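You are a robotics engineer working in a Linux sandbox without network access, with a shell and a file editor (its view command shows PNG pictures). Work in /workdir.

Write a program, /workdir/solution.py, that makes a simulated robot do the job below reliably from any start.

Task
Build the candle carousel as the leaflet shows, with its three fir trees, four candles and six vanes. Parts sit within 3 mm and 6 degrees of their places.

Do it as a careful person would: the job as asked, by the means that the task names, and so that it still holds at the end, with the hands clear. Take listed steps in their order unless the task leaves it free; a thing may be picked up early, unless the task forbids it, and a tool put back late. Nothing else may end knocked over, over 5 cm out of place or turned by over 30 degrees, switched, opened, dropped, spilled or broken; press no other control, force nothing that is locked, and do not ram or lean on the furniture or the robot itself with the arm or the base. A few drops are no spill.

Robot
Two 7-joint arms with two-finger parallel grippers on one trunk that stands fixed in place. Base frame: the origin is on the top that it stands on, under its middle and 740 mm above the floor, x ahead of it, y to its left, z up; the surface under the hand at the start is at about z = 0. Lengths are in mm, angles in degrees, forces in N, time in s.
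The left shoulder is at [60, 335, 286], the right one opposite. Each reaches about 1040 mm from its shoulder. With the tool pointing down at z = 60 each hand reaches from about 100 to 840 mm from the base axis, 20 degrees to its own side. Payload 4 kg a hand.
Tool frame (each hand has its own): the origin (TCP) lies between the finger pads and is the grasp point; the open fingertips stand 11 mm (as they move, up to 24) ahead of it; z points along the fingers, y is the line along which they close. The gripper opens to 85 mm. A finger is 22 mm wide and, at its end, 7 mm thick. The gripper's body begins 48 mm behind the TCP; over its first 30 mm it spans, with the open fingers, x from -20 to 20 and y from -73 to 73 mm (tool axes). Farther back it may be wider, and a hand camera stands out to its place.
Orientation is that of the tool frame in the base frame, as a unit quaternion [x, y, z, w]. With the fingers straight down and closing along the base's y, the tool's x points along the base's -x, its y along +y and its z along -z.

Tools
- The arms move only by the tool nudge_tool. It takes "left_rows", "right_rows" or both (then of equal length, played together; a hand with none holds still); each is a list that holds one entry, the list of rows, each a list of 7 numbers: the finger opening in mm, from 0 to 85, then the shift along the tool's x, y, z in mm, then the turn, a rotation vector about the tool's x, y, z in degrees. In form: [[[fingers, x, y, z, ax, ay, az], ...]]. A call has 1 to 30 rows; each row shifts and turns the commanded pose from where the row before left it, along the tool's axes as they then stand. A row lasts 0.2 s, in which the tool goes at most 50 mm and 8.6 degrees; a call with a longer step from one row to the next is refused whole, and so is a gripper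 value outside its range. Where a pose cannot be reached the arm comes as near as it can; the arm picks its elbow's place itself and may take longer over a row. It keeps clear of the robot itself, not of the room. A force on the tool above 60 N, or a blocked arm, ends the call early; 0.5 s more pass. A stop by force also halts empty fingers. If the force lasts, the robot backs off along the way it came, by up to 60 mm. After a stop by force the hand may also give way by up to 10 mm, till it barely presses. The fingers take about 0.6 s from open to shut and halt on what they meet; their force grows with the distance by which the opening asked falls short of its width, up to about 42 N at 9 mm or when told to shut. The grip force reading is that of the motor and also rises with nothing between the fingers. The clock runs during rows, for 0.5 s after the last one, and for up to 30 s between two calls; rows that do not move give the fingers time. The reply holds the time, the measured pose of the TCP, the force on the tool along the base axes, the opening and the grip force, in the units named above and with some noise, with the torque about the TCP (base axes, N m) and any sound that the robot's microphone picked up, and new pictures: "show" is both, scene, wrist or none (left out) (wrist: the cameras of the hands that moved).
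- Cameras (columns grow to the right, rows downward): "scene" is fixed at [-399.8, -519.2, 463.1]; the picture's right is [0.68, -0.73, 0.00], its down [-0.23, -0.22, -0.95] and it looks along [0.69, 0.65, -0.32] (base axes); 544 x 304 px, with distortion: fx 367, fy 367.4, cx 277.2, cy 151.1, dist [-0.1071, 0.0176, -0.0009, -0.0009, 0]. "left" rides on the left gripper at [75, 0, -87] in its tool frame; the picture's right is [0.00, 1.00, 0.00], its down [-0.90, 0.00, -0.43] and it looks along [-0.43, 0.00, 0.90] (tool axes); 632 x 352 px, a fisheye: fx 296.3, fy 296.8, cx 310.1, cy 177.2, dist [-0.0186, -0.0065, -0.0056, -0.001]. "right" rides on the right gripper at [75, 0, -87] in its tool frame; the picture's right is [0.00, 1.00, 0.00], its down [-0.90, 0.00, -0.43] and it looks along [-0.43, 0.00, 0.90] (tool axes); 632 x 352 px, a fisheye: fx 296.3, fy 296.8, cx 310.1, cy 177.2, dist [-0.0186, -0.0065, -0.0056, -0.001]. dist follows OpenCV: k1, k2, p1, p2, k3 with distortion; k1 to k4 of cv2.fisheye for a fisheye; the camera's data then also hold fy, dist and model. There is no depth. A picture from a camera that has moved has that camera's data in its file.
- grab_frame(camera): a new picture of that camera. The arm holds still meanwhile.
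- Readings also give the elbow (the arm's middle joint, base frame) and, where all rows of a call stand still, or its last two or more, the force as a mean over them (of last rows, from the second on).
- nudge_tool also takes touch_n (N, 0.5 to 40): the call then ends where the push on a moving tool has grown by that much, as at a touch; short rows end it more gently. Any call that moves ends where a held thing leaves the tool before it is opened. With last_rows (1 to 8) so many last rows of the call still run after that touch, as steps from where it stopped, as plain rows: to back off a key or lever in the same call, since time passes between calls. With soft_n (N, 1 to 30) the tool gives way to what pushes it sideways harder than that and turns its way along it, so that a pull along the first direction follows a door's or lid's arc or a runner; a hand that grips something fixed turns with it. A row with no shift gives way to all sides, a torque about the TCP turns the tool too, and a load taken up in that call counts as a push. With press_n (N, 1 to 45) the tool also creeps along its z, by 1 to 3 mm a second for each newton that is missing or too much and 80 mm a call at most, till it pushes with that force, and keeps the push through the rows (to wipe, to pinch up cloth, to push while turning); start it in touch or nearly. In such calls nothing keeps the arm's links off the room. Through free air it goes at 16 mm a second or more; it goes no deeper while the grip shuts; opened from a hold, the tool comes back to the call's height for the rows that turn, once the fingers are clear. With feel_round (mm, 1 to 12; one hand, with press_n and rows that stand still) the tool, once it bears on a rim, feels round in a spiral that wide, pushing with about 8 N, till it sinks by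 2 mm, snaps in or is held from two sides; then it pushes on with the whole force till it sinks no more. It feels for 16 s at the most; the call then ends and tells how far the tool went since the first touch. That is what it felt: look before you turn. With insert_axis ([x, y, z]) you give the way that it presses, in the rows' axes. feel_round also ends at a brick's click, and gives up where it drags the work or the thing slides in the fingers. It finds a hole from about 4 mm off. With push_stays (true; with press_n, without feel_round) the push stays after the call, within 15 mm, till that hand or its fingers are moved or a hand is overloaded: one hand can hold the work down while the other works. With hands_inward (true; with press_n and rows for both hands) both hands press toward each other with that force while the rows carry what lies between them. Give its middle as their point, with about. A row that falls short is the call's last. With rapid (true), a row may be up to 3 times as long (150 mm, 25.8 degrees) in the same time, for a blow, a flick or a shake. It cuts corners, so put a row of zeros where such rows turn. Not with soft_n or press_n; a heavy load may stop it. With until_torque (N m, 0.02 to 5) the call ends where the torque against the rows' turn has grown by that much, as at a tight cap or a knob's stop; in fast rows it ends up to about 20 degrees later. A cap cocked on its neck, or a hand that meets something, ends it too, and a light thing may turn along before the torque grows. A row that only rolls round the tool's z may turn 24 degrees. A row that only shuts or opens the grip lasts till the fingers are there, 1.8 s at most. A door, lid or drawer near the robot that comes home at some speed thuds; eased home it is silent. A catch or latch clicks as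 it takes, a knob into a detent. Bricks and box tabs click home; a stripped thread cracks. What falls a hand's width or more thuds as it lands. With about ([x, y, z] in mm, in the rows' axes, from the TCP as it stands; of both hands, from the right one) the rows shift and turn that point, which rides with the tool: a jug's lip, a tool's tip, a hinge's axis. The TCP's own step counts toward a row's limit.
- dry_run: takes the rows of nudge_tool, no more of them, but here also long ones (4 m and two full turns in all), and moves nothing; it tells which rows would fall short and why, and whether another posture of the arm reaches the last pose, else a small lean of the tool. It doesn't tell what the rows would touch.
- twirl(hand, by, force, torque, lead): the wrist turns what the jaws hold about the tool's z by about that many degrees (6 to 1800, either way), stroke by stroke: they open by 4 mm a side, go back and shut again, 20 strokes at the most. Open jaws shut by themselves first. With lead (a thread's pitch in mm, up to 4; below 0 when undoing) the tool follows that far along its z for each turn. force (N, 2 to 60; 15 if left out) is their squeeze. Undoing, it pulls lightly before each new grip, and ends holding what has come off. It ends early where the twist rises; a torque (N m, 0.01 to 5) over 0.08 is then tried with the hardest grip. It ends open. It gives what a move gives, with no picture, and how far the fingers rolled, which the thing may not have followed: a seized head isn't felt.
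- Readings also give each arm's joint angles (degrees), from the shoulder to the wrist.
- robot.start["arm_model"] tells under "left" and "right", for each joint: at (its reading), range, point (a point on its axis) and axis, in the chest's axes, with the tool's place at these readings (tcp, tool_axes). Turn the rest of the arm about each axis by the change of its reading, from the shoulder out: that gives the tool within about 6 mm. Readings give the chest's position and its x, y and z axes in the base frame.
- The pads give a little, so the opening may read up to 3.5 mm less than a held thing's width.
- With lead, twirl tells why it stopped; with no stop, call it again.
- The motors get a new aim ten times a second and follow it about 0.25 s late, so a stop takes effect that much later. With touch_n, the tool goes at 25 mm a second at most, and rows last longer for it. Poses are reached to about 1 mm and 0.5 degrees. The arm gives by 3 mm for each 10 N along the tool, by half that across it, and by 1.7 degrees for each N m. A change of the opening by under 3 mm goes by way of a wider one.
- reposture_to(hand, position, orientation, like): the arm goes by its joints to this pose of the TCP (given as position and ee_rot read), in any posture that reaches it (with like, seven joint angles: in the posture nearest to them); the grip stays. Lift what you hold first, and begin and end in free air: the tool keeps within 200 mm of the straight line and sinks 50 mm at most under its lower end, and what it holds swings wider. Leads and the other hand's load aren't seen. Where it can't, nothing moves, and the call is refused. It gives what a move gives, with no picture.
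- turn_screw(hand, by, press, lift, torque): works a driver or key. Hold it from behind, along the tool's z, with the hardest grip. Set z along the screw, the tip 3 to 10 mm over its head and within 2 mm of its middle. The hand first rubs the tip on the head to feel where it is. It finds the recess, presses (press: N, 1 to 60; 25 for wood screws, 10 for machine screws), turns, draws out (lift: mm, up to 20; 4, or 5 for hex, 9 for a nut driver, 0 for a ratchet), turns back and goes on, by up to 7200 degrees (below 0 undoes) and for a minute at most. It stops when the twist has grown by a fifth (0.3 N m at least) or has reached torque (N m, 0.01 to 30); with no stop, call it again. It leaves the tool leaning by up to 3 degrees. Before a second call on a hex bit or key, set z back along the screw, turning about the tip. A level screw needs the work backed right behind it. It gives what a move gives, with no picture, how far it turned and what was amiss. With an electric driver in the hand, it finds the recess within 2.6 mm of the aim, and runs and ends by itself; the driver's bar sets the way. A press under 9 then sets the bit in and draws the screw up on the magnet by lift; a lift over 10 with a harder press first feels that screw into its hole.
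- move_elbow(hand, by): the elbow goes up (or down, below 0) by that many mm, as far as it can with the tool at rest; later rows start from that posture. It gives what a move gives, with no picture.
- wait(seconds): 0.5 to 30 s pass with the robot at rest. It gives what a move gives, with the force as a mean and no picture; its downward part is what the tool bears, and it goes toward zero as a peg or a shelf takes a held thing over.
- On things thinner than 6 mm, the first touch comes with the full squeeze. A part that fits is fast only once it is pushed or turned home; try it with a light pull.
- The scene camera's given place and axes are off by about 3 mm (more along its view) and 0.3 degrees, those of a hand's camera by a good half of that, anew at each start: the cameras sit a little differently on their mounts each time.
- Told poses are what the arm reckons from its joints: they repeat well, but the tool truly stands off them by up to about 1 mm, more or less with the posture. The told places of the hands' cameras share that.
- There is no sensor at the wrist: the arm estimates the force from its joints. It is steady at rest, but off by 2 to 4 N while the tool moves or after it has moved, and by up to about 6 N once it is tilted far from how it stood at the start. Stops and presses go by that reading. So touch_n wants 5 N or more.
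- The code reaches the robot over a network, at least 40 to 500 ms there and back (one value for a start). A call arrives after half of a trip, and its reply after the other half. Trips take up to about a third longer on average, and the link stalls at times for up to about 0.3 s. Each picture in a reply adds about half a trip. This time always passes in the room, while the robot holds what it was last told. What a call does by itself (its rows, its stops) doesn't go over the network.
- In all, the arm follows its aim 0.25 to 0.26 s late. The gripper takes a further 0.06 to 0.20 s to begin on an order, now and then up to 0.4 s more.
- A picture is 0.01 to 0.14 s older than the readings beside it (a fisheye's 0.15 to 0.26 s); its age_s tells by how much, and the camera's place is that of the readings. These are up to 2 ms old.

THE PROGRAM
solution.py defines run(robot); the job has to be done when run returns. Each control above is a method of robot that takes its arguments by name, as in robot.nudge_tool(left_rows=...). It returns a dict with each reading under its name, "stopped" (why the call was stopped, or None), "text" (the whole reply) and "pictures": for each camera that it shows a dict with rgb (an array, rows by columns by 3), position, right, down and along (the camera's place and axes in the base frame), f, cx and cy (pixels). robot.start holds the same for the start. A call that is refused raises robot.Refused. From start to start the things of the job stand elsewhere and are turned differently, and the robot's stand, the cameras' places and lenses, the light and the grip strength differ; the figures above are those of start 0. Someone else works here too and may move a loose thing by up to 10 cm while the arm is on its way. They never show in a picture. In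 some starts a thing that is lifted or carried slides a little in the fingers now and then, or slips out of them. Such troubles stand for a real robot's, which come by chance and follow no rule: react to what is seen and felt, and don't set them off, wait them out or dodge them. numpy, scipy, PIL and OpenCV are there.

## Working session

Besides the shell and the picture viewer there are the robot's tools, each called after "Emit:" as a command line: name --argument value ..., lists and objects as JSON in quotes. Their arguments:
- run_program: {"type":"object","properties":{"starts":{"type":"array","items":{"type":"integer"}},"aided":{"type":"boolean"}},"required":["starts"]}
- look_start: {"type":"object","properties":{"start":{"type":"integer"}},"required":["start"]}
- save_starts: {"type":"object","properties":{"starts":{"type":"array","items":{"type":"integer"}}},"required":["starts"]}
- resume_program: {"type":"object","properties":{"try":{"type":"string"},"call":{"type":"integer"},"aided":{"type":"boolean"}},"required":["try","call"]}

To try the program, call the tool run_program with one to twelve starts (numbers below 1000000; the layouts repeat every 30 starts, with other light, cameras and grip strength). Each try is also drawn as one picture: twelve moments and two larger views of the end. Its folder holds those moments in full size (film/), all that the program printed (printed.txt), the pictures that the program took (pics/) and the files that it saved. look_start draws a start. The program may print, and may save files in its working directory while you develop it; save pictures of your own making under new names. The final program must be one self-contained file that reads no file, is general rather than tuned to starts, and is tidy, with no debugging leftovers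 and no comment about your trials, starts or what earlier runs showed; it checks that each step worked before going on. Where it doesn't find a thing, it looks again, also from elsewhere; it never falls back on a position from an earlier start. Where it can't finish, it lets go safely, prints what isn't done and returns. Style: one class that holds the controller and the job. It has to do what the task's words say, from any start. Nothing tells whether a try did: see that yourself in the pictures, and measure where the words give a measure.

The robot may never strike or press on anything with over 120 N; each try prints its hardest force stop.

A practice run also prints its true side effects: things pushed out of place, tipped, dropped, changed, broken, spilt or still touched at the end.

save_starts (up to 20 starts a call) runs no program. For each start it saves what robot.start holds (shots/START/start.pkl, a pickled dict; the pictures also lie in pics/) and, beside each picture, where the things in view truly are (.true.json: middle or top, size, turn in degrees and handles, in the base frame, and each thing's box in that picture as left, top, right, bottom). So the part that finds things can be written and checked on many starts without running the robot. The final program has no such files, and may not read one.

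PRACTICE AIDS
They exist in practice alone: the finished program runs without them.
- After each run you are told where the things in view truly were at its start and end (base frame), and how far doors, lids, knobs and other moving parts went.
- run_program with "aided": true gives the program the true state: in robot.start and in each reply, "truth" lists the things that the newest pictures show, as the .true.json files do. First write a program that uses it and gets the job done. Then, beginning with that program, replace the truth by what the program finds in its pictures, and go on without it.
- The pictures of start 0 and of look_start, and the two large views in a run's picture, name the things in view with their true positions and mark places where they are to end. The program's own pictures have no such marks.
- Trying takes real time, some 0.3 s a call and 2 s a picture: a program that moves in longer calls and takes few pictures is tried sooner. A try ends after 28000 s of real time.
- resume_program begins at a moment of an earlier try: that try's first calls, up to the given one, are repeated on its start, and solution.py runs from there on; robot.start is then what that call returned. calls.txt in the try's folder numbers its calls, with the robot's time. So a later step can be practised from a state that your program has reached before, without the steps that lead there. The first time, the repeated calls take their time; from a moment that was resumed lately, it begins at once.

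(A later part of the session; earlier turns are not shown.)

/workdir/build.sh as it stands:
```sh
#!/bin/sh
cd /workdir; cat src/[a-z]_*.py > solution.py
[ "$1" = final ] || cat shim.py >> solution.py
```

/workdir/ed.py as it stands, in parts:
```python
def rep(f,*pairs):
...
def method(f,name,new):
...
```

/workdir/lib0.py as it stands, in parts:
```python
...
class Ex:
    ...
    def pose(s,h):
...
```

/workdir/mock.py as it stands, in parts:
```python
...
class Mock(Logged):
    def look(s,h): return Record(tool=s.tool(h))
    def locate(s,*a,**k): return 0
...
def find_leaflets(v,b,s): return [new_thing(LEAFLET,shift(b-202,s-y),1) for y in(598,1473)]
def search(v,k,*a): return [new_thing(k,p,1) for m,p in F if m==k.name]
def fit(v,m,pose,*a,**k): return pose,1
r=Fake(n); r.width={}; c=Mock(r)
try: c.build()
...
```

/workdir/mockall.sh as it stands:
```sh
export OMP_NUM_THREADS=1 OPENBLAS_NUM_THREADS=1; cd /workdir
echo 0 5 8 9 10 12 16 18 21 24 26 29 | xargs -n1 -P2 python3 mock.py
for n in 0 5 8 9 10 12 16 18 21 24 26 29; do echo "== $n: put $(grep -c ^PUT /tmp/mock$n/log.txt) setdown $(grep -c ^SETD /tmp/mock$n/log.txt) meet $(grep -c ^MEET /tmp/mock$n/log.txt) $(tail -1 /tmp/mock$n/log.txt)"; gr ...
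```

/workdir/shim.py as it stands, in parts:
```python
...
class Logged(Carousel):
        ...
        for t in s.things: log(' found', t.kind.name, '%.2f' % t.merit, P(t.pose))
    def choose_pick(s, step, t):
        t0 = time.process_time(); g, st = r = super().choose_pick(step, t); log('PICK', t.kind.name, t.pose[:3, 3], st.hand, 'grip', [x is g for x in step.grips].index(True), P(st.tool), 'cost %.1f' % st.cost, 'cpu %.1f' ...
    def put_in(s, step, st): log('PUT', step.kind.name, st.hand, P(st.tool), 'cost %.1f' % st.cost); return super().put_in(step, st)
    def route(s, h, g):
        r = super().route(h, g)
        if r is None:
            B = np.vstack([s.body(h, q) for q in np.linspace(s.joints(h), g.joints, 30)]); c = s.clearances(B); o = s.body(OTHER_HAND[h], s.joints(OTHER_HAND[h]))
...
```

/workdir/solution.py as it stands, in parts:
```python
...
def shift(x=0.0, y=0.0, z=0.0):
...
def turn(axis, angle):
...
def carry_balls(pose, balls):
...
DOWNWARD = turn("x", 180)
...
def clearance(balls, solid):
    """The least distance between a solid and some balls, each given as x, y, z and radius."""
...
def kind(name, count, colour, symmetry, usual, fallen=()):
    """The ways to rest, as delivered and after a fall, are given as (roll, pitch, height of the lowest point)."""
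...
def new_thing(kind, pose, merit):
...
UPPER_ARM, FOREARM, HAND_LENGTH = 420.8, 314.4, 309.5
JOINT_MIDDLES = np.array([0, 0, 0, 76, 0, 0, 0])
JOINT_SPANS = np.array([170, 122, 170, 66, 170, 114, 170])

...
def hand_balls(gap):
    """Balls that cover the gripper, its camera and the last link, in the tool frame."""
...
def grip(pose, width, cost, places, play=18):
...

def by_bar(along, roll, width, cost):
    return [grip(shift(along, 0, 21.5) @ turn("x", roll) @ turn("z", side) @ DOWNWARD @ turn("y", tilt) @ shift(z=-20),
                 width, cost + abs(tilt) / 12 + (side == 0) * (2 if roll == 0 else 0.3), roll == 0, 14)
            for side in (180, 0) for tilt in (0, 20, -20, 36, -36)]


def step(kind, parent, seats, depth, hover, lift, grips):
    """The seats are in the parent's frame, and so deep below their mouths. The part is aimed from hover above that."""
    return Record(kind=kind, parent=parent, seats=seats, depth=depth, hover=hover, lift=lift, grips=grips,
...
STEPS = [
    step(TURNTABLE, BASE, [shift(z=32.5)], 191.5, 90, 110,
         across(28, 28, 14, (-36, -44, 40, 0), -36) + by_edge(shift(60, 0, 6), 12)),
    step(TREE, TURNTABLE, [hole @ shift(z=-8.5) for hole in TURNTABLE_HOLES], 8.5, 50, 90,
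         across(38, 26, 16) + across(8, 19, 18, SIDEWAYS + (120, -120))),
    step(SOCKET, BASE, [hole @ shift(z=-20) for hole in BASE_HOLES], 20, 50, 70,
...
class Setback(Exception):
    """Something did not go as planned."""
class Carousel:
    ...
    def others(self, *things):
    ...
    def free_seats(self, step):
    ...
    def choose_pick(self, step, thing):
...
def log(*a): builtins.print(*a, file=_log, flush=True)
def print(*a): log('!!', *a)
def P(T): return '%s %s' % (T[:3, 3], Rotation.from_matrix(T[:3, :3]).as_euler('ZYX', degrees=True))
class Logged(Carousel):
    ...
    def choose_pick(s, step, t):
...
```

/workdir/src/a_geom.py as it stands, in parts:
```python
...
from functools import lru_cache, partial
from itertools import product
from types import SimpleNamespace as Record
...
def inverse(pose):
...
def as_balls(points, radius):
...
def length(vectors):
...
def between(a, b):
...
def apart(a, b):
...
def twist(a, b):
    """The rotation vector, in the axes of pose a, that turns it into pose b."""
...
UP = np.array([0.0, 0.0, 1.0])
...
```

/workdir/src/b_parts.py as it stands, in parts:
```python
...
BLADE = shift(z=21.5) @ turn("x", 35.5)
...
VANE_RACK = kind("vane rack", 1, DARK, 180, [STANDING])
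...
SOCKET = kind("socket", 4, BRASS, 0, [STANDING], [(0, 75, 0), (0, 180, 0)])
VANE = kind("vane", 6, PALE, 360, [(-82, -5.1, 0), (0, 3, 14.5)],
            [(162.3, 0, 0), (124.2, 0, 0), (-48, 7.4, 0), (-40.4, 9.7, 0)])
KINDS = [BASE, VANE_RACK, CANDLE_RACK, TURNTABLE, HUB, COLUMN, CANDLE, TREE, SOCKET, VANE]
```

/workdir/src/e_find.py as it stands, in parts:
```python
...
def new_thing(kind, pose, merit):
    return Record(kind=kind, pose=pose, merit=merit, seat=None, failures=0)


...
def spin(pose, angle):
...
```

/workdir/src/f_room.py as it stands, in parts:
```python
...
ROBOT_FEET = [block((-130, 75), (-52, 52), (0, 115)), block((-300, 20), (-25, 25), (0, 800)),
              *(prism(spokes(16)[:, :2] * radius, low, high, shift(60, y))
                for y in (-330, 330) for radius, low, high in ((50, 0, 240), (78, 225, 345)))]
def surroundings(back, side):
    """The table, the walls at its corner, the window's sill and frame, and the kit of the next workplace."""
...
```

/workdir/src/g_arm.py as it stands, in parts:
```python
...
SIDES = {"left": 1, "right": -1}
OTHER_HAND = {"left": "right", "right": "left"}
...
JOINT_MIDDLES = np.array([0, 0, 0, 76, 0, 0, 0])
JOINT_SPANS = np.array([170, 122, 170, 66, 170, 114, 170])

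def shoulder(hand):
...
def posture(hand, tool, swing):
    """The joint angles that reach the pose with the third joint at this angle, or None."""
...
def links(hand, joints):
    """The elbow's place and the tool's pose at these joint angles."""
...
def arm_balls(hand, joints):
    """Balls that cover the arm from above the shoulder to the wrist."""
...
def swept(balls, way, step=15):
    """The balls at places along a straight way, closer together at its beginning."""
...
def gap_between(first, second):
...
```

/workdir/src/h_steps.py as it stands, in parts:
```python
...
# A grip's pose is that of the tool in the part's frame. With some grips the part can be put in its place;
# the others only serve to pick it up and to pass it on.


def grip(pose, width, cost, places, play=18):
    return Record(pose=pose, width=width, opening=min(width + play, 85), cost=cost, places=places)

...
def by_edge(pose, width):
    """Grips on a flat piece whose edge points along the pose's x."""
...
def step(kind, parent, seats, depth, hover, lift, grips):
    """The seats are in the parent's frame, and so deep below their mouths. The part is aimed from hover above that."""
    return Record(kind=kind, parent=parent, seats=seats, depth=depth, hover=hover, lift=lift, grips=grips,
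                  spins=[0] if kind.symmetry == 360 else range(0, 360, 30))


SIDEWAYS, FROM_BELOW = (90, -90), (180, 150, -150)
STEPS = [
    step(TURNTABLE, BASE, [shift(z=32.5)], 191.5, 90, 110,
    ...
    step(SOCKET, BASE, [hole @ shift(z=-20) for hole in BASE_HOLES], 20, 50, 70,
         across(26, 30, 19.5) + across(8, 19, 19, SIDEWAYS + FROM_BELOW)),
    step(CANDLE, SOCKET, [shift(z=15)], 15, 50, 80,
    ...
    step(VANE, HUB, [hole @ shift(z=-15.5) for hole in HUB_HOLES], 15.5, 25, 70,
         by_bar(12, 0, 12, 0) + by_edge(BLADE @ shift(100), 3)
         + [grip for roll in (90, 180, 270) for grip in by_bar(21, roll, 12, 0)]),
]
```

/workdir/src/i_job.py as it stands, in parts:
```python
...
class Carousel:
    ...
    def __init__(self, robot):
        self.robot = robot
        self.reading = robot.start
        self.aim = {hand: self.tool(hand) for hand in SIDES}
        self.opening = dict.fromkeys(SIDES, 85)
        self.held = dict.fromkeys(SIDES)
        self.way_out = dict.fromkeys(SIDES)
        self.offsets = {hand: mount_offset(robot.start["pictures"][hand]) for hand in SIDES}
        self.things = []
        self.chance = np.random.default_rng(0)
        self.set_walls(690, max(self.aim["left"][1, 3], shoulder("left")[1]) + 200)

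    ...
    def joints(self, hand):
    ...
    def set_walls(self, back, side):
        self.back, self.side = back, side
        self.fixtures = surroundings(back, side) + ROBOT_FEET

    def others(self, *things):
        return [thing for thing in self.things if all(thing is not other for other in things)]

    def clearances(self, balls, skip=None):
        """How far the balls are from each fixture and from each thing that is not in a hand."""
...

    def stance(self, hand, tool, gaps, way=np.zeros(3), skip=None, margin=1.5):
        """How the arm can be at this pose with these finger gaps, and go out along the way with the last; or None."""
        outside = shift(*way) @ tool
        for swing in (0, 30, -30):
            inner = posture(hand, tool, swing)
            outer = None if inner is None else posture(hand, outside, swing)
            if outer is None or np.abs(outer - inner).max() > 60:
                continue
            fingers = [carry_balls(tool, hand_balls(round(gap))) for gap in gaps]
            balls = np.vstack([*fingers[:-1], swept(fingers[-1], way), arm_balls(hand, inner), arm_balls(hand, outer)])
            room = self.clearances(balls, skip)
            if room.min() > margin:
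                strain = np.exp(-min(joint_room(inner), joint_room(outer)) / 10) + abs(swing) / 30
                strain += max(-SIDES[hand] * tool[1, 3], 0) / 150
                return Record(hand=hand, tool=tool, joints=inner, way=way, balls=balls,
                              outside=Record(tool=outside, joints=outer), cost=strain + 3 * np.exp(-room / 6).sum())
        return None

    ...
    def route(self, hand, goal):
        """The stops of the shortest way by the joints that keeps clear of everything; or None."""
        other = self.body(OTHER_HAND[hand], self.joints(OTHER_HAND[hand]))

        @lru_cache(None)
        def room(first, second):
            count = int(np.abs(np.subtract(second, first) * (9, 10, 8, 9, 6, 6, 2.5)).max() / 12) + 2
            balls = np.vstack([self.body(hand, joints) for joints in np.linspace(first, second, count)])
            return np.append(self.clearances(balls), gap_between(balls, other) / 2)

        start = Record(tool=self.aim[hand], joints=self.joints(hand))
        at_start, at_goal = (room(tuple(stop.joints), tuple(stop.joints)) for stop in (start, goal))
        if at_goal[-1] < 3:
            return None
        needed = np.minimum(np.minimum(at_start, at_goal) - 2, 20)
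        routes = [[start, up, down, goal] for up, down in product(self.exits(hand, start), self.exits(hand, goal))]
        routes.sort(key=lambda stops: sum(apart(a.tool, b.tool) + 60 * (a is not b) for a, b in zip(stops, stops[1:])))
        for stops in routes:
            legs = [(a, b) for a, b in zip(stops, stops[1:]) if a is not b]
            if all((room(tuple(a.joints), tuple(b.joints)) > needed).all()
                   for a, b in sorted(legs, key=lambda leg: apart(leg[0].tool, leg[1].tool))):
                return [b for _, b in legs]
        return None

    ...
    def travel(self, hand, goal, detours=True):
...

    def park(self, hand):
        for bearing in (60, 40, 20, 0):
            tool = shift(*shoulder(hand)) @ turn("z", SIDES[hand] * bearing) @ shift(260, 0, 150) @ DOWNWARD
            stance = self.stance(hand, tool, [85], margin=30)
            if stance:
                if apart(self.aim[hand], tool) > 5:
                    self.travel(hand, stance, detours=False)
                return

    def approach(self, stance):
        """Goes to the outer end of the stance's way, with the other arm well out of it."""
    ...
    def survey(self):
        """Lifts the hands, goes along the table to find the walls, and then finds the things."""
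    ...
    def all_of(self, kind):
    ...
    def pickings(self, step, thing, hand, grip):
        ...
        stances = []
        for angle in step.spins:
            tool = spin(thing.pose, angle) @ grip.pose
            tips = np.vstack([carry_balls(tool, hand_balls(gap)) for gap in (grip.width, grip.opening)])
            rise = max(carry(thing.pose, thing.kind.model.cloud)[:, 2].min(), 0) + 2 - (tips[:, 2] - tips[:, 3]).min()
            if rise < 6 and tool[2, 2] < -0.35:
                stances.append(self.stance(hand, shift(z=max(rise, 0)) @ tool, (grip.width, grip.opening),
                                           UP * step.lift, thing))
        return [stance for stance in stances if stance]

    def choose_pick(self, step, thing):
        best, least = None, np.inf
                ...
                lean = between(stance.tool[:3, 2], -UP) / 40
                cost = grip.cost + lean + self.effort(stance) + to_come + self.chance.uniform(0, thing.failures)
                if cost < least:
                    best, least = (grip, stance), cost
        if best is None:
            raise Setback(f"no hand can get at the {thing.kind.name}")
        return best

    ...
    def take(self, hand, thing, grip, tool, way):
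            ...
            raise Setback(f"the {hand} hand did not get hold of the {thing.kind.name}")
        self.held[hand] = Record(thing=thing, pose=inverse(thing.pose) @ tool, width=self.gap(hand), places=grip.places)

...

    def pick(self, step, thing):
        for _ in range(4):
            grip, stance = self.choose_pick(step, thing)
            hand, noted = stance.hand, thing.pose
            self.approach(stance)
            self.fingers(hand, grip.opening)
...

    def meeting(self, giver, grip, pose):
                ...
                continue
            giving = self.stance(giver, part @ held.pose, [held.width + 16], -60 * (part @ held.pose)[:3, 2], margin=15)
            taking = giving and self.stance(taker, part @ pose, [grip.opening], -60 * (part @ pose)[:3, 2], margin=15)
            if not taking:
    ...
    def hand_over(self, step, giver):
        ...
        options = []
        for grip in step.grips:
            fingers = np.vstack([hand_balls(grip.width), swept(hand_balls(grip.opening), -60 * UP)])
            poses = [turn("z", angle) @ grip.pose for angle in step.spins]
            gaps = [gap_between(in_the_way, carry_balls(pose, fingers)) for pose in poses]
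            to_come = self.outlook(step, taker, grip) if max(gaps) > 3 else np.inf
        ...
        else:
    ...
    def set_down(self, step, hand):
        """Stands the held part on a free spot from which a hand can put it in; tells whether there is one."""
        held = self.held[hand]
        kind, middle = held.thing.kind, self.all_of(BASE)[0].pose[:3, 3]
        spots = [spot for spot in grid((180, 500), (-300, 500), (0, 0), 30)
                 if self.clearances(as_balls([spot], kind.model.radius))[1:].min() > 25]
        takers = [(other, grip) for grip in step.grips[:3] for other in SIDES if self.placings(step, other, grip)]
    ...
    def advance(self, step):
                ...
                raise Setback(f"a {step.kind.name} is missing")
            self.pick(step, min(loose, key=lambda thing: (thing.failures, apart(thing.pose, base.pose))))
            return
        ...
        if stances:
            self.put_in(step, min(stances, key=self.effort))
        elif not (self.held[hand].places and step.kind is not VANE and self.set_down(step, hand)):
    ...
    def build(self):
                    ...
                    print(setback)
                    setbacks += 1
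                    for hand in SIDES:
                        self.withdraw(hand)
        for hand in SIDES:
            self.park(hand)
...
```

```bash
cd /workdir; for n in 0 5 8 9 10 12 16 18 21 24 26 29; do [ -f /tmp/mock$n/log.txt ] && { echo "== $n: put $(grep -c ^PUT /tmp/mock$n/log.txt) setdown $(grep -c ^SETD /tmp/mock$n/log.txt) meet $(grep -c ^MEET /tmp/mock$n/log.txt) $(tail -1 /tmp/mock$n/log.txt|cut -c1-80)"; grep '^!!' /tmp/mock$n/log.txt | uniq -c; }; done; grep -v "^ " /tmp/mock0/log.txt | cut -c1-170 | sed -n 11,44p
```

```text
== 0: put 16 setdown 0 meet 4 END 648 s sim, 34 s real, 249 calls
      3 !! there is no free way for the right hand
== 5: put 20 setdown 1 meet 10 END 924 s sim, 36 s real, 362 calls
== 8: put 18 setdown 1 meet 8 END 830 s sim, 50 s real, 325 calls
      3 !! no hand can get at the vane
== 9: put 17 setdown 0 meet 4 END 681 s sim, 27 s real, 262 calls
      3 !! no hand can get at the vane
== 10: put 7 setdown 0 meet 0 END 287 s sim, 14 s real, 104 calls
      3 !! no hand can get at the socket
== 12: put 16 setdown 1 meet 2 END 641 s sim, 25 s real, 248 calls
      3 !! no hand can get at the vane
== 16: put 7 setdown 196 meet 390 SETDOWN
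== 18: put 20 setdown 2 meet 8 END 843 s sim, 32 s real, 351 calls
== 21: put 16 setdown 1 meet 4 END 677 s sim, 36 s real, 257 calls
      3 !! no hand can get at the vane
== 24: put 17 setdown 0 meet 6 END 745 s sim, 38 s real, 287 calls
      3 !! no hand can get at the vane
== 26: put 20 setdown 2 meet 10 END 913 s sim, 50 s real, 366 calls
== 29: put 7 setdown 0 meet 0 END 281 s sim, 15 s real, 99 calls
      3 !! no hand can get at the socket
PICK socket [296.4   6.5   0.4] left grip 0 [296.4   6.5  45.9] [ 60.  -0. 180.] cost 0.1 cpu 2.6
PUT socket left [445.5 245.3  53.6] [  59.6   -0.  -179.9] cost 2.6
PICK socket [ 282.3 -172.7    1.1] left grip 0 [ 282.2 -172.7   46.6] [-30.   -0.1 180. ] cost 1.2 cpu 1.9
PUT socket left [444.5 115.2  53.5] [ -30.4    0.1 -180. ] cost 2.5
PICK socket [ 369.5 -192.7    0.6] right grip 0 [ 369.4 -192.7   46.1] [   0.    -0.1 -180. ] cost 0.3 cpu 1.3
PUT socket right [314.4 116.2  53.7] [-150.4   -0.1  179.9] cost 3.4
PICK socket [ 619.2 -163.    -0.8] right grip 0 [ 619.2 -163.    44.7] [150.   0. 180.] cost 0.1 cpu 0.9
PUT socket right [315.4 246.3  53.9] [ 119.6   -0.1 -179.9] cost 4.2
PICK candle [132.8  33.1   8.3] left grip 0 [132.8  33.   78.3] [ -30.     0.1 -179.9] cost 0.5 cpu 0.3
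PUT candle left [444.6 115.2  93. ] [  -0.4    0.1 -179.9] cost 0.1
PICK candle [160.6  -8.2   8.2] left grip 0 [160.7  -8.3  78.2] [ -60.     0.1 -180. ] cost 0.3 cpu 0.3
PUT candle left [445.5 245.3  93.1] [  59.6   -0.  -179.9] cost 0.2
PICK candle [188.7 -49.7   8.6] left grip 0 [188.6 -49.8  78.6] [ -60.     0.  -179.9] cost 0.4 cpu 0.2
PUT candle left [314.5 116.1  93.2] [ -30.4    0.1 -180. ] cost 0.4
PICK candle [216.3 -91.    8.2] left grip 0 [216.3 -91.1  78.2] [ -60.    0. -180.] cost 0.7 cpu 0.1
PUT candle left [315.4 246.2  93.4] [  89.6   -0.1 -179.9] cost 0.7
PICK column [465.7 515.2  -2.2] left grip 0 [465.6 514.7 119.8] [150.   -0.1 179.8] cost 0.0 cpu 0.1
PUT column left [380.2 180.6 188.7] [  89.6   -0.1 -179.9] cost 0.7
PICK hub [493.5 371.   -0.3] left grip 0 [493.4 371.3  48.7] [ 141.8    0.3 -179.8] cost 0.1 cpu 0.1
PUT hub left [380.2 180.5 225.7] [  89.6   -0.1 -179.9] cost 0.9
PICK vane [206.3 219.1   4.9] right grip 12 [188.  199.9  29.4] [  2.    4.9 172.1] cost 3.3 cpu 0.1
MEET right ['[ 478.6 -117.    91.2] [-90.  45. 180.]', '[478.6 -46.9 132.9] [ 135.2   35.1 -149.9]'] cpu 0.8
MEET left ['[385.8 -55.6 134. ] [-118.2  -24.2 -140.9]', '[ 429.6 -118.2   85.9] [-55.  45. 180.]'] cpu 1.0
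PUT vane right [379.9 140.5 224.6] [  89.6   -0.1 -179.9] cost 3.4
PICK vane [264.9 362.5   3.1] left grip 19 [296.8 363.8  29.3] [ -30.7   14.9 -171.7] cost 4.0 cpu 0.0
MEET left ['[ 481.7 -136.5   92.9] [ -90.  -35. -180.]', '[ 481.4 -194.9  139.8] [ -49.    27.8 -157.9]'] cpu 0.7
MEET right ['[ 480.1 -202.   134. ] [  26.8  -24.2 -140.9]', '[ 480.1 -125.7   85.9] [ 90.  45. 180.]'] cpu 1.4
PUT vane left [345.7 200.8 224.8] [ -30.4    0.1 -180. ] cost 2.5
PICK vane [183.2 401.5   4.7] right grip 21 [200.4 369.5  29.5] [ -87.9   30.5 -170.8] cost 7.9 cpu 0.0
!! there is no free way for the right hand
PICK vane [183.2 401.5   4.7] right grip 21 [200.4 369.5  29.5] [ -87.9   30.5 -170.8] cost 7.9 cpu 0.0
!! there is no free way for the right hand
PICK vane [183.2 401.5   4.7] right grip 21 [200.4 369.5  29.5] [ -87.9   30.5 -170.8] cost 7.9 cpu 0.0
!! there is no free way for the right hand
```

```bash
kill -- -$(cat /tmp/bash_jobs.1000/4e9698c48125/pid); cd /workdir; python3 - <<'E'
from ed import *
method('h','by_bar','''
def by_bar(along, roll, width, cost):
    """Grips on a vane's bar, so far from its peg and rolled from the top, with the lower corner of the pads on it."""
    return [grip(shift(along, 0, 21.5) @ turn("x", roll) @ turn("z", side) @ DOWNWARD @ turn("y", tilt)
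                 @ shift(7 * np.sign(tilt), 0, -20), width, cost + abs(tilt) / 12 + (side == 0) * (2 if roll == 0 else 0.3),
                 roll == 0, 14)
            for side in (180, 0) for tilt in (0, 20, -20, 36, -36, 52, -52)]
''')
rep('g','[0, 0, 0, 76, 0','[0, 0, 0, 77, 0','170, 66, 170','170, 67, 170')
rep('mock.py','''    def look(s,h): return''','''    def choose_pick(s,step,t):
        try: return super().choose_pick(step,t)
        except Setback:
            log('!! nopick',t.kind.name,P(t.pose),'wall',s.side); s.things=s.others(t); t2=new_thing(t.kind,None,1); t2.seat=s.free_seats(step)[0]; t2.pose=t2.seat.parent.pose@t2.seat.pose; s.things.append(t2); raise Setback('')
    def look(s,h):
        assert s.calls<600
        return''')
E
./build.sh; cat > t14.py <<'E'
import os;os.chdir('/tmp');exec(open('/workdir/solution.py').read())
for st in STEPS:
    o=[]
    for g in st.grips:
        o.append('%.0f/%.0f'%tuple(min(clearance(carry_balls(g.pose,hand_balls(w)),s) for s in st.kind.model.solids) for w in(g.width,g.opening)))
    builtins.print(st.kind.name,' '.join(o))
E
python3 t14.py; grep -v "^ " /tmp/mock16/log.txt | cut -c1-170 | sed -n 17,24p; timeout 560 sh mockall.sh
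```

```text
turntable 0/5 0/4 -0/5 -0/8 -0/11 -0/11
tree 0/9 -0/9 -0/9 0/9 0/9 -0/8 -0/8 -3/2 -3/2 -3/3 -3/3
socket 0/9 0/9 0/9 0/9 0/9 0/9 0/9 -0/5 -0/5 -0/9 -0/7 -0/7
candle 0/9 0/9 0/9 0/9 0/9 0/9 0/9 0/9 0/9
column 0/9 0/9 0/9 0/9 0/9 0/9 0/9 0/9 0/9 0/9 0/9
hub 0/4 0/2 0/2 -0/1 -0/1 -0/1 -0/1 -0/7 -0/7
vane 0/7 -0/7 -0/7 -0/7 -0/7 -0/7 -0/7 0/7 0/7 0/7 0/7 0/7 0/7 0/7 -0/11 -0/11 -0/6 -0/-0 -0/7 0/3 -0/7 0/7 0/3 -0/6 -0/7 -0/-0 -0/7 -0/3 -0/3 -0/7 0/7 0/7 0/7 -0/7 -0/7 0/7 0/7 -0/7 -0/7 -0/7 -0/7 -0/7 -0/7 -0/7 -0/6 -0/-0 -0/7 -0/3 0/7 0/7 0/3 0/6 0/7 -0/-0 0/7 0/3 -0/3 -0/7
PICK socket [418.8 -81.5  -0. ] right grip 0 [418.8 -81.6  45.5] [  30.   -0. -180.] cost 0.1 cpu 0.8
SETDOWN
MEET right ['[480.  -39.2 109.2] [180.   0. 135.]', '[480.    0.7  96.1] [-90. -45. 180.]'] cpu 0.4
MEET left ['[480.    0.7  96.1] [-90. -45. 180.]', '[480.  -39.2 109.2] [180.   0. 135.]'] cpu 0.0
SETDOWN
MEET right ['[480.  -39.2 109.2] [180.   0. 135.]', '[480.    0.7  96.1] [-90. -45. 180.]'] cpu 0.0
MEET left ['[480.    0.7  96.1] [-90. -45. 180.]', '[480.  -39.2 109.2] [180.   0. 135.]'] cpu 0.0
SETDOWN
== 0: put 16 setdown 0 meet 4 END 664 s sim, 37 s real, 254 calls
      3 !! there is no free way for the right hand
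== 5: put 20 setdown 1 meet 10 END 915 s sim, 31 s real, 360 calls
== 8: put 18 setdown 1 meet 8 END 837 s sim, 48 s real, 325 calls
      1 !! nopick vane [194.9 326.3   2.5] [-134.9   -5.   -82. ] wall 542
      1 !! 
      2 !! there is no free way for the right hand
== 9: put 18 setdown 0 meet 6 END 762 s sim, 28 s real, 291 calls
      1 !! nopick vane [315.3 412.7  14.5] [92.2  3.1  0.1] wall 692
      1 !! 
      1 !! nopick vane [277.6 465.3   3.6] [179.9  -5.  -82.1] wall 692
      1 !! 
== 10: put 10 setdown 0 meet 0 END 353 s sim, 13 s real, 135 calls
      1 !! nopick socket [ 269.4 -563.    -1.7] [-0.  0.  0.] wall 545
      1 !! 
      2 !! a candle is missing
== 12: put 20 setdown 1 meet 8 END 914 s sim, 48 s real, 365 calls
== 16: put 7 setdown 31 meet 62 END 974 s sim, 94 s real, 601 calls
      1 !! Traceback (most recent call last):
== 18: put 20 setdown 2 meet 8 END 845 s sim, 31 s real, 351 calls
== 21: put 16 setdown 1 meet 4 END 691 s sim, 37 s real, 265 calls
      3 !! the vane cannot be passed to the right hand
== 24: put 17 setdown 0 meet 6 END 725 s sim, 38 s real, 278 calls
      1 !! nopick vane [404.  328.7   4.4] [-154.9   -5.   -82.1] wall 548
      1 !! 
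      2 !! there is no free way for the right hand
== 26: put 20 setdown 2 meet 10 END 913 s sim, 54 s real, 365 calls
== 29: put 13 setdown 0 meet 0 END 447 s sim, 22 s real, 167 calls
      1 !! nopick socket [ 235.8 -426.2   -1.3] [-0. -0. -0.] wall 695
      1 !! 
      2 !! there is no free way for the right hand
```

```bash
cd /workdir; python3 - <<'E'
from ed import *
method('h','across','''
def across(height, width, depth, tilts=(0, 20, -20, 36, -36, 50, -50), best=0, corner=0):
    """Grips that meet a round part's axis at this height, so far ahead of the TCP and toward the pads' lower corner.

    With a tilt below 0 the camera is on the low side.
    """
    return [grip(shift(z=height) @ DOWNWARD @ turn("y", tilt) @ shift(corner * np.sign(tilt), 0, -depth), width,
                 abs(tilt - best) / 12, abs(tilt) < 60) for tilt in tilts]
''')
rep('h','across(26, 30, 19.5)','across(26, 30, 19.5, corner=6)','''by_bar(12, 0, 12, 0) + by_edge(BLADE @ shift(100), 3)
''','''by_bar(12, 0, 12, 0)
         + [grip for angle in (0, 45, -45, 90, -90) for grip in by_edge(BLADE @ shift(84) @ turn("z", angle) @ shift(16), 3)]
''','''    return Record(kind=kind, parent''','''    grips = [grip for grip in grips if all(clearance(carry_balls(grip.pose, hand_balls(grip.opening)), solid) > 0.5
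                                           for solid in kind.model.solids)]
    return Record(kind=kind, parent''')
rep('b','(0, 3, 14.5)','(0, 3, 15)')
rep('i','''        self.fixtures = surroundings(back, side) + ROBOT_FEET
''','''        self.fixtures = surroundings(back, side) + ROBOT_FEET
        self.parking = dict.fromkeys(SIDES)
        for hand, bearing in product(SIDES, (0, 20, 40, 60)):
            tool = shift(*shoulder(hand)) @ turn("z", SIDES[hand] * bearing) @ shift(260, 0, 150) @ DOWNWARD
            self.parking[hand] = self.stance(hand, tool, [85], margin=30) or self.parking[hand]
''','''            room = self.clearances(balls, skip)
            if room''','''            room, parked = self.clearances(balls, skip), self.parking[OTHER_HAND[hand]]
            if room.min() > margin and parked and alone:
                room = np.append(room, gap_between(balls, parked.balls) / 2 - 8)
            if room''','skip=None, margin=1.5)','skip=None, margin=1.5, alone=True)',
'held.pose)[:3, 2], margin=15)','held.pose)[:3, 2], margin=15, alone=False)','@ pose)[:3, 2], margin=15)','@ pose)[:3, 2], margin=15, alone=False)',
'''            if rise < 6 and tool[2, 2] < -0.35:
                stances.append(self.stance(hand, shift(z=max(rise, 0)) @ tool, (grip.width, grip.opening),
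                                           UP * step.lift, thing))
        return [stance for stance in stances if stance]''','''            if rise < 6 and tool[2, 2] < -0.35:
                tries = (self.stance(hand, shift(z=max(rise, 0) + more) @ tool, (grip.width, grip.opening),
                                     UP * step.lift, thing) for more in (0, 2))
                stances += islice(filter(None, tries), 1)
        return stances''',
'''        if best is None:
            raise Setback(f"no hand can get at the {thing.kind.name}")
        return best''','''        return best''',
'''    def pick(self, step, thing):
        for _ in range(4):
            grip, stance = self.choose_pick(step, thing)
            hand, noted = stance.hand, thing.pose
''','''    def pick(self, step, things):
        for _ in range(4):
            for thing in things:
                choice = self.choose_pick(step, thing)
                if choice:
                    break
            else:
                raise Setback(f"no hand can get at the {step.kind.name}")
            grip, stance = choice
            hand = stance.hand
''','self.pick(step, min(loose,','self.pick(step, sorted(loose,')
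method('i','park','''
    def park(self, hand):
        if apart(self.aim[hand], self.parking[hand].tool) > 5:
            self.travel(hand, self.parking[hand], detours=False)
''')
rep('a','import product','import islice, product')
method('shim.py','choose_pick','''
    def choose_pick(s, step, t):
        t0 = time.process_time(); r = super().choose_pick(step, t)
        if not r: return log('!! nopick', t.kind.name, P(t.pose))
        g, st = r; log('PICK', t.kind.name, t.pose[:3, 3], st.hand, 'grip', [x is g for x in step.grips].index(True), P(st.tool), 'cost %.1f' % st.cost, 'cpu %.1f' % (time.process_time() - t0)); return r
''')
method('mock.py','choose_pick','    pass')
rep('mock.py',"def search(v,k,*a): return [new_thing(k,p,1) for m,p in F if m==k.name]","""def search(v,k,*a):
    L=[new_thing(k,p,1) for m,p in F if m==k.name and p[1,3]>W-1085]
    return L+[new_thing(k,shift(180+50*KINDS.index(k)%150 if 0 else (120 if k is SOCKET else 200),W-1030)@k.usual[0],1) for _ in range(k.count-len(L))]""")
E
./build.sh; timeout 560 sh mockall.sh
```

```text
== 0: put 16 setdown 0 meet 4 END 664 s sim, 45 s real, 254 calls
      3 !! there is no free way for the right hand
== 5: put 20 setdown 0 meet 10 END 876 s sim, 41 s real, 348 calls
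== 8: put 18 setdown 0 meet 8 END 818 s sim, 61 s real, 315 calls
      1 !! nopick vane [194.9 326.3   2.5] [-134.9   -5.   -82. ]
      1 !! there is no free way for the right hand
      1 !! nopick vane [194.9 326.3   2.5] [-134.9   -5.   -82. ]
      1 !! there is no free way for the right hand
      1 !! nopick vane [194.9 326.3   2.5] [-134.9   -5.   -82. ]
      1 !! there is no free way for the right hand
== 9: put 19 setdown 0 meet 6 END 776 s sim, 33 s real, 303 calls
      2 !! nopick vane [277.6 465.3   3.6] [179.9  -5.  -82.1]
      1 !! no hand can get at the vane
      1 !! nopick vane [277.6 465.3   3.6] [179.9  -5.  -82.1]
      1 !! no hand can get at the vane
      1 !! nopick vane [277.6 465.3   3.6] [179.9  -5.  -82.1]
      1 !! no hand can get at the vane
== 10: put 10 setdown 0 meet 0 END 307 s sim, 22 s real, 113 calls
      3 !! there is no free way for the left hand
== 12: put 20 setdown 0 meet 8 END 860 s sim, 52 s real, 342 calls
== 16: put 20 setdown 0 meet 8 END 865 s sim, 29 s real, 332 calls
== 18: put 20 setdown 0 meet 8 END 799 s sim, 35 s real, 329 calls
== 21: put 20 setdown 0 meet 12 END 972 s sim, 75 s real, 374 calls
== 24: put 19 setdown 0 meet 10 END 912 s sim, 84 s real, 355 calls
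      3 !! nopick vane [404.  328.7   4.4] [-154.9   -5.   -82.1]
      1 !! no hand can get at the vane
      1 !! nopick vane [404.  328.7   4.4] [-154.9   -5.   -82.1]
      1 !! no hand can get at the vane
      1 !! nopick vane [404.  328.7   4.4] [-154.9   -5.   -82.1]
      1 !! no hand can get at the vane
== 26: put 20 setdown 0 meet 10 END 865 s sim, 56 s real, 341 calls
== 29: put 7 setdown 0 meet 0 END 286 s sim, 21 s real, 99 calls
      1 !! nopick socket [ 120. -335.   -1.] [0. 0. 0.]
      1 !! no hand can get at the socket
      1 !! nopick socket [ 120. -335.   -1.] [0. 0. 0.]
      1 !! no hand can get at the socket
      1 !! nopick socket [ 120. -335.   -1.] [0. 0. 0.]
      1 !! no hand can get at the socket
```

```bash
cd /workdir; for n in 0 8 10; do grep -B5 "no free way" /tmp/mock$n/log.txt | grep -E "PICK|PUT|noroute|MEET" | head -3 | cut -c1-200; done
cat > t15.py <<'E'
import sys
exec(open('/workdir/mock.py').read().split('try: c.build()')[0])
c.survey(); x,y=map(float,sys.argv[2:4]); t=min(c.all_of(VANE),key=lambda t:np.hypot(t.pose[0,3]-x,t.pose[1,3]-y)); c.things=[t]+[u for u in c.things if u.kind in [] or u.kind.name in('base','vane rack','candle rack','leaflet')]
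st=STEPS[-1]; builtins.print(P(t.pose),[P(u.pose) for u in c.all_of(VANE_RACK)],'gap to rack',min(clearance(carry_balls(inverse(c.all_of(VANE_RACK)[0].pose)@t.pose,as_balls(VANE.model.cloud,0)),s) for s in VANE_RACK.model.solids))
names=['table','back','side','sill','frame','kit','mast','pole','rfoot','rsh','lfoot','lsh']+[u.kind.name for u in c.others(t)]
for i,g in enumerate(st.grips):
    T=t.pose@g.pose
    if T[2,2]>-.35: continue
    B=np.vstack([carry_balls(T,hand_balls(w)) for w in(g.width,g.opening)]); rise=2-(B[:,2]-B[:,3]).min(); T=shift(z=max(rise,0))@T
    C=c.clearances(swept(carry_balls(T,hand_balls(g.opening)),UP*70),t)
    builtins.print(i,'lean %.0f rise %.1f'%(between(T[:3,2],-UP),rise),[(names[k],round(C[k])) for k in np.flatnonzero(C<1.5)],[h[0]+''.join('+' if posture(h,T,s) is not None else '-' for s in(0,30,-30)) for h in SIDES])
E
python3 t15.py 9 277 465; python3 t15.py 24 404 328; python3 t15.py 8 195 326;  python3 t15.py 0 183 401
```

```text
 noroute right [ 61.6  43.3   0.   49.8  -0.1  86.8 -92.1] [ 59.4  51.6 -30.   98.4 135.2  21.3  71.5] [(10, 14), (11, 17), (14, 1), (18, -1), (34, 8), (36, -24)] arm 136 goal 154
 noroute right [ 61.6  43.3   0.   49.8  -0.1  86.8 -92.1] [ 59.4  51.6 -30.   98.4 135.2  21.3  71.5] [(10, 14), (11, 17), (14, 1), (18, -1), (34, 8), (36, -24)] arm 136 goal 154
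 noroute right [-60.   -7.    0.   89.4   0.   97.7  -0. ] [ 59.4  51.6 -30.   98.4 135.2  21.3  71.5] [(1, 7), (10, 14), (11, 17), (12, -13), (14, -6), (18, -25), (19, -11), (34, -7), (36, -20)] arm 
 noroute right [-14.8  57.1   0.  116.  -39.2  80.4 120.9] [ 78.   67.    0.   39.4  31.7  60.8 122.1] [(0, -54), (11, 3), (14, -21), (15, -2), (17, -13), (18, 10), (19, -19), (20, -23), (22, -35), (2
 noroute right [-14.8  57.1   0.  116.  -39.2  80.4 120.9] [ 78.   67.    0.   39.4  31.7  60.8 122.1] [(0, -54), (11, 3), (14, -21), (15, -2), (17, -13), (18, 10), (19, -19), (20, -23), (22, -35), (2
 noroute right [-60.   -7.    0.   89.4   0.   97.7  -0. ] [ 78.   67.    0.   39.4  31.7  60.8 122.1] [(11, 3), (12, -2)] arm -41 goal 60
 noroute left [ 76.7  63.2   0.   47.5 -33.6  46.7  61.9] [  77.7   49.2    0.    77.3   34.    73.  -129.9] [(0, 14), (8, 2), (9, -3)] arm 70 goal 78
 noroute left [ 76.7  63.2   0.   47.5 -33.6  46.7  61.9] [  77.7   49.2    0.    77.3   34.    73.  -129.9] [(0, 14), (8, 2), (9, -3)] arm 70 goal 78
 noroute left [-0.  -7.   0.  89.4 -0.  97.7  0. ] [  77.7   49.2    0.    77.3   34.    73.  -129.9] [(14, -4), (25, 5)] arm 78 goal 78
[277.6 465.3   3.6] [179.9  -5.  -82.1] ['[317.1 389.7  -0.5] [-177.4    0.2   -0.1]'] gap to rack 11.177856017945416
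18 lean 55 rise 8.9 [('sill', -32)] ['l+++', 'r---']
19 lean 55 rise 8.9 [('sill', -32)] ['l+++', 'r---']
22 lean 44 rise 7.0 [('sill', -73), ('frame', -36)] ['l+++', 'r---']
23 lean 44 rise 7.0 [('sill', -73), ('frame', -36)] ['l+++', 'r---']
24 lean 9 rise 0.6 [('vane rack', -5)] ['l+++', 'r---']
25 lean 26 rise -0.0 [('vane rack', -5)] ['l+++', 'r---']
26 lean 32 rise -0.0 [('vane rack', -5)] ['l---', 'r---']
27 lean 42 rise -0.0 [('vane rack', -5)] ['l+++', 'r---']
28 lean 47 rise -0.0 [('vane rack', -5)] ['l---', 'r---']
29 lean 57 rise 13.9 [('vane rack', -8)] ['l+++', 'r---']
30 lean 9 rise 0.6 [('vane rack', -5)] ['l++-', 'r---']
31 lean 26 rise -0.0 [('vane rack', -5)] ['l++-', 'r---']
32 lean 42 rise -0.0 [('vane rack', -5)] ['l++-', 'r---']
33 lean 32 rise -0.0 [('vane rack', -5)] ['l---', 'r---']
34 lean 57 rise -0.0 [('vane rack', -8)] ['l++-', 'r---']
35 lean 47 rise -0.0 [('vane rack', -5)] ['l---', 'r---']
[404.  328.7   4.4] [-154.9   -5.   -82.1] ['[375.7 232.4   1.5] [-158.3   -0.2    0.1]'] gap to rack -0.11777662032376668
18 lean 55 rise 8.0 [('lfoot', -45), ('lsh', -73), ('vane rack', -7)] ['l---', 'r+++']
19 lean 55 rise 8.0 [('lfoot', -45), ('lsh', -73), ('vane rack', -7)] ['l---', 'r+++']
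22 lean 44 rise 6.1 [('sill', -52), ('frame', 1), ('vane rack', -4)] ['l+++', 'r---']
23 lean 44 rise 6.1 [('sill', -52), ('frame', 1), ('vane rack', -4)] ['l+++', 'r---']
24 lean 9 rise -0.3 [('vane rack', -6)] ['l+++', 'r---']
25 lean 26 rise -0.9 [('vane rack', -5)] ['l+++', 'r---']
26 lean 32 rise -0.9 [('vane rack', -5)] ['l---', 'r+++']
27 lean 42 rise -0.9 [('vane rack', -5)] ['l+++', 'r---']
28 lean 47 rise -0.9 [('vane rack', -6)] ['l---', 'r+++']
29 lean 57 rise 13.1 [('vane rack', -5)] ['l+++', 'r---']
30 lean 9 rise -0.3 [('vane rack', -6)] ['l-++', 'r---']
31 lean 26 rise -0.9 [('vane rack', -5)] ['l-++', 'r---']
32 lean 42 rise -0.9 [('vane rack', -5)] ['l-++', 'r---']
33 lean 32 rise -0.9 [('vane rack', -5)] ['l---', 'r+++']
34 lean 57 rise -0.9 [('vane rack', -5)] ['l-++', 'r---']
35 lean 47 rise -0.9 [('vane rack', -8)] ['l---', 'r+++']
[194.9 326.3   2.5] [-134.9   -5.   -82. ] ['[339.2 234.7  -2.3] [-0.1  0.  -0. ]'] gap to rack 49.56878919127517
18 lean 55 rise 10.0 [('lfoot', -11), ('lsh', -4)] ['l---', 'r+++']
19 lean 55 rise 10.0 [('lfoot', -47), ('lsh', -35)] ['l---', 'r+++']
22 lean 44 rise 8.1 [('sill', -2), ('lfoot', -74), ('lsh', -74)] ['l---', 'r---']
23 lean 44 rise 8.1 [('sill', -2), ('lfoot', -74), ('lsh', -74)] ['l---', 'r---']
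24 lean 9 rise 1.7 [] ['l---', 'r+++']
25 lean 26 rise 1.1 [('sill', -4)] ['l---', 'r---']
26 lean 32 rise 1.1 [('lfoot', -1), ('lsh', -26)] ['l---', 'r+++']
27 lean 42 rise 1.1 [('sill', -49)] ['l+++', 'r---']
28 lean 47 rise 1.1 [('lfoot', -5), ('lsh', -30)] ['l---', 'r+++']
29 lean 57 rise 15.0 [('sill', -71), ('frame', -29)] ['l+++', 'r---']
30 lean 9 rise 1.7 [('lfoot', 0), ('lsh', -28)] ['l---', 'r+++']
31 lean 26 rise 1.1 [('sill', -4)] ['l---', 'r---']
32 lean 42 rise 1.1 [('sill', -49)] ['l+++', 'r---']
33 lean 32 rise 1.1 [('lfoot', -1), ('lsh', -22)] ['l---', 'r+++']
34 lean 57 rise 1.1 [('sill', -65), ('frame', -27)] ['l-++', 'r---']
35 lean 47 rise 1.1 [('lfoot', -5), ('lsh', -6)] ['l---', 'r+++']
[183.2 401.5   4.7] [-93.3  -5.1 -82. ] ['[339.4 434.7  -1. ] [179.9  -0.3   0.2]'] gap to rack 39.95021013016829
18 lean 55 rise 7.6 [] ['l---', 'r+++']
19 lean 55 rise 7.6 [('lfoot', -23), ('lsh', -17)] ['l---', 'r+++']
22 lean 44 rise 5.7 [('lfoot', -85), ('lsh', -84)] ['l---', 'r+++']
23 lean 44 rise 5.7 [('lfoot', -85), ('lsh', -84)] ['l---', 'r+++']
24 lean 9 rise -0.5 [] ['l---', 'r---']
25 lean 26 rise -1.1 [] ['l---', 'r---']
26 lean 32 rise -1.1 [('lsh', -10)] ['l---', 'r-++']
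27 lean 42 rise -1.1 [] ['l+++', 'r---']
28 lean 47 rise -1.2 [('lsh', -7)] ['l---', 'r-++']
29 lean 58 rise 13.1 [('sill', -17)] ['l+++', 'r---']
30 lean 9 rise -0.5 [('lsh', -11)] ['l---', 'r---']
31 lean 26 rise -1.1 [] ['l---', 'r---']
32 lean 42 rise -1.1 [] ['l+++', 'r---']
33 lean 32 rise -1.1 [('lsh', 0)] ['l---', 'r-++']
34 lean 58 rise -1.2 [('sill', -17)] ['l+++', 'r---']
35 lean 47 rise -1.2 [] ['l---', 'r-++']
```

```bash
cd /workdir; python3 - <<'E'
from ed import *
method('h','grip','''
def grip(pose, width, cost, places, play=18, skew=np.eye(4)):
    """The skew is by how much the hand comes in askew; the part turns to suit the pads as they shut."""
    return Record(pose=pose, width=width, opening=min(width + play, 85), cost=cost, places=places, skew=skew)
''')
method('h','by_bar','''
def by_flats(pose, width, costs, places=False, play=14, skew=0):
    """Grips down the pose's z on its two y faces, with the pads' lower corner. Each side for the camera has a cost."""
    return [grip(pose @ turn("z", side) @ DOWNWARD @ turn("y", tilt) @ shift(7 * np.sign(tilt), 0, -20), width,
                 cost + abs(tilt) / 12, places, play, pose @ turn("x", skew) @ inverse(pose))
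            for side, cost in zip((180, 0), costs) for tilt in TILTS]


def vane_grips():
    grips = by_flats(shift(12, 0, 21.5), 12, (0, 2), places=True)
    for roll, skew in product((0, 90, 180, 270), (0, 25, -25)):
        bar = shift(21, 0, 21.5) @ turn("x", roll)
        grips += by_flats(bar, 12, (3, 3), roll == 0, 11, skew) if skew else by_flats(bar, 12, (0.5, 0.8)) * (roll != 0)
    for roll in (90, 270):
        grips += by_flats(shift(z=2) @ turn("x", roll) @ turn("z", 90), 8, (3, 3))
    for angle in (0, 45, -45, 90, -90):
        grips += by_edge(BLADE @ shift(84) @ turn("z", angle) @ shift(16), 3)
    return grips
''')
s=open('src/h_steps.py').read(); a=s.index('25, 70,\n'); s=s[:a]+'25, 70, vane_grips()),\n]\n\n\n'; open('src/h_steps.py','w').write(s)
rep('h','tilts=(0, 20, -20, 36, -36, 50, -50)','tilts=TILTS','pass it on.\n','pass it on.\n\nTILTS = (0, 20, -20, 36, -36, 50, -50)\nSIDEWAYS, FROM_BELOW = (90, -90), (180, 150, -150)\n','SIDEWAYS, FROM_BELOW = (90, -90), (180, 150, -150)\nSTEPS','STEPS')
rep('g','JOINT_SPANS = ','PARKED = np.array([0, -15, 0, 70, 0, 62, 0])\nJOINT_SPANS = ')
rep('i','''        self.parking = dict.fromkeys(SIDES)
        for hand, bearing in product(SIDES, (0, 20, 40, 60)):
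            tool = shift(*shoulder(hand)) @ turn("z", SIDES[hand] * bearing) @ shift(260, 0, 150) @ DOWNWARD
            self.parking[hand] = self.stance(hand, tool, [85], margin=30) or self.parking[hand]
''','','''            room, parked = self.clearances(balls, skip), self.parking[OTHER_HAND[hand]]
            if room.min() > margin and parked and alone:
                room = np.append(room, gap_between(balls, parked.balls) / 2 - 8)
''','''            room = np.append(self.clearances(balls, skip), gap_between(balls, arm_balls(OTHER_HAND[hand], PARKED)) - 15)
''',', alone=True','','held.pose)[:3, 2], margin=15, alone=False)','held.pose)[:3, 2], margin=15)',', alone=False','',
'''        needed = np.minimum(np.minimum(at_start, at_goal) - 2, 20)
''','''        at_ends = np.minimum(np.minimum(at_start, at_goal), 35)
        needed = np.minimum(at_ends - 2, 0.6 * at_ends)
''','        self.chance = np.random.default_rng(0)\n','',
'''tool = spin(thing.pose, angle) @ grip.pose
''','''tool = spin(thing.pose, angle) @ grip.skew @ grip.pose
            if tool[2, 2] > -0.35:
                continue
''','if rise < 6 and tool[2, 2] < -0.35:','if rise < 6:',
'self.effort(stance) + to_come + self.chance.uniform(0, thing.failures)','self.effort(stance, thing) + to_come',
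'''            hand = stance.hand
''','''            hand = stance.hand
            self.attempt = thing, stance
''','''        held = self.held[hand]
        self.approach(stance)
''','''        held = self.held[hand]
        self.attempt = held.thing, stance
        self.approach(stance)
''','min(stances, key=self.effort))','min(stances, key=lambda stance: self.effort(stance, self.held[hand].thing)))',
'''                    setbacks += 1
''','''                    setbacks += 1
                    if self.attempt:
                        self.attempt[0].failures.append(self.attempt[1])
''','(thing.failures, apart','(len(thing.failures), apart','        self.things = []\n','        self.things = []\n        self.attempt = None\n',
'pose=inverse(thing.pose) @ tool, width','pose=inverse(thing.pose @ grip.skew) @ tool, width',
'''        for grip in step.grips:
            fingers''','''        for grip in step.grips:
            if not np.allclose(grip.skew, np.eye(4)):
                continue
            fingers''')
rep('e','failures=0','failures=[]')
method('i','effort','''
    def effort(self, stance, thing=None):
        """The stance's cost, with that of getting there and of having failed on the thing in the like of it."""
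        failed = [other for other in (thing.failures if thing else []) if length(twist(other.tool, stance.tool)) < 40]
        return stance.cost + np.abs(stance.outside.joints - self.joints(stance.hand)).max() / 200 + 2 * len(failed)
''')
method('i','park','''
    def park(self, hand):
        tool = links(hand, PARKED)[1]
        if apart(self.aim[hand], tool) > 5:
            self.travel(hand, Record(tool=tool, joints=PARKED), detours=False)
''')
rep('mock.py','(120 if k is SOCKET else 200)','(330 if k is SOCKET else 400)')
E
./build.sh; timeout 570 sh mockall.sh
```

```text
== 0: put 20 setdown 0 meet 12 END 962 s sim, 71 s real, 370 calls
== 5: put 20 setdown 0 meet 10 END 848 s sim, 52 s real, 334 calls
== 8: put 20 setdown 0 meet 11 END 937 s sim, 103 s real, 365 calls
== 9: put 20 setdown 0 meet 7 END 811 s sim, 39 s real, 322 calls
== 10: put 20 setdown 0 meet 9 END 856 s sim, 88 s real, 341 calls
== 12: put 20 setdown 0 meet 8 END 840 s sim, 51 s real, 340 calls
== 16: put 20 setdown 0 meet 8 END 827 s sim, 27 s real, 324 calls
== 18: put 20 setdown 0 meet 8 END 779 s sim, 35 s real, 317 calls
== 21: put 20 setdown 0 meet 12 END 937 s sim, 69 s real, 364 calls
== 24: put 20 setdown 0 meet 10 END 916 s sim, 74 s real, 365 calls
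== 26: put 20 setdown 0 meet 10 END 838 s sim, 49 s real, 330 calls
== 29: put 20 setdown 0 meet 7 END 810 s sim, 54 s real, 309 calls
```

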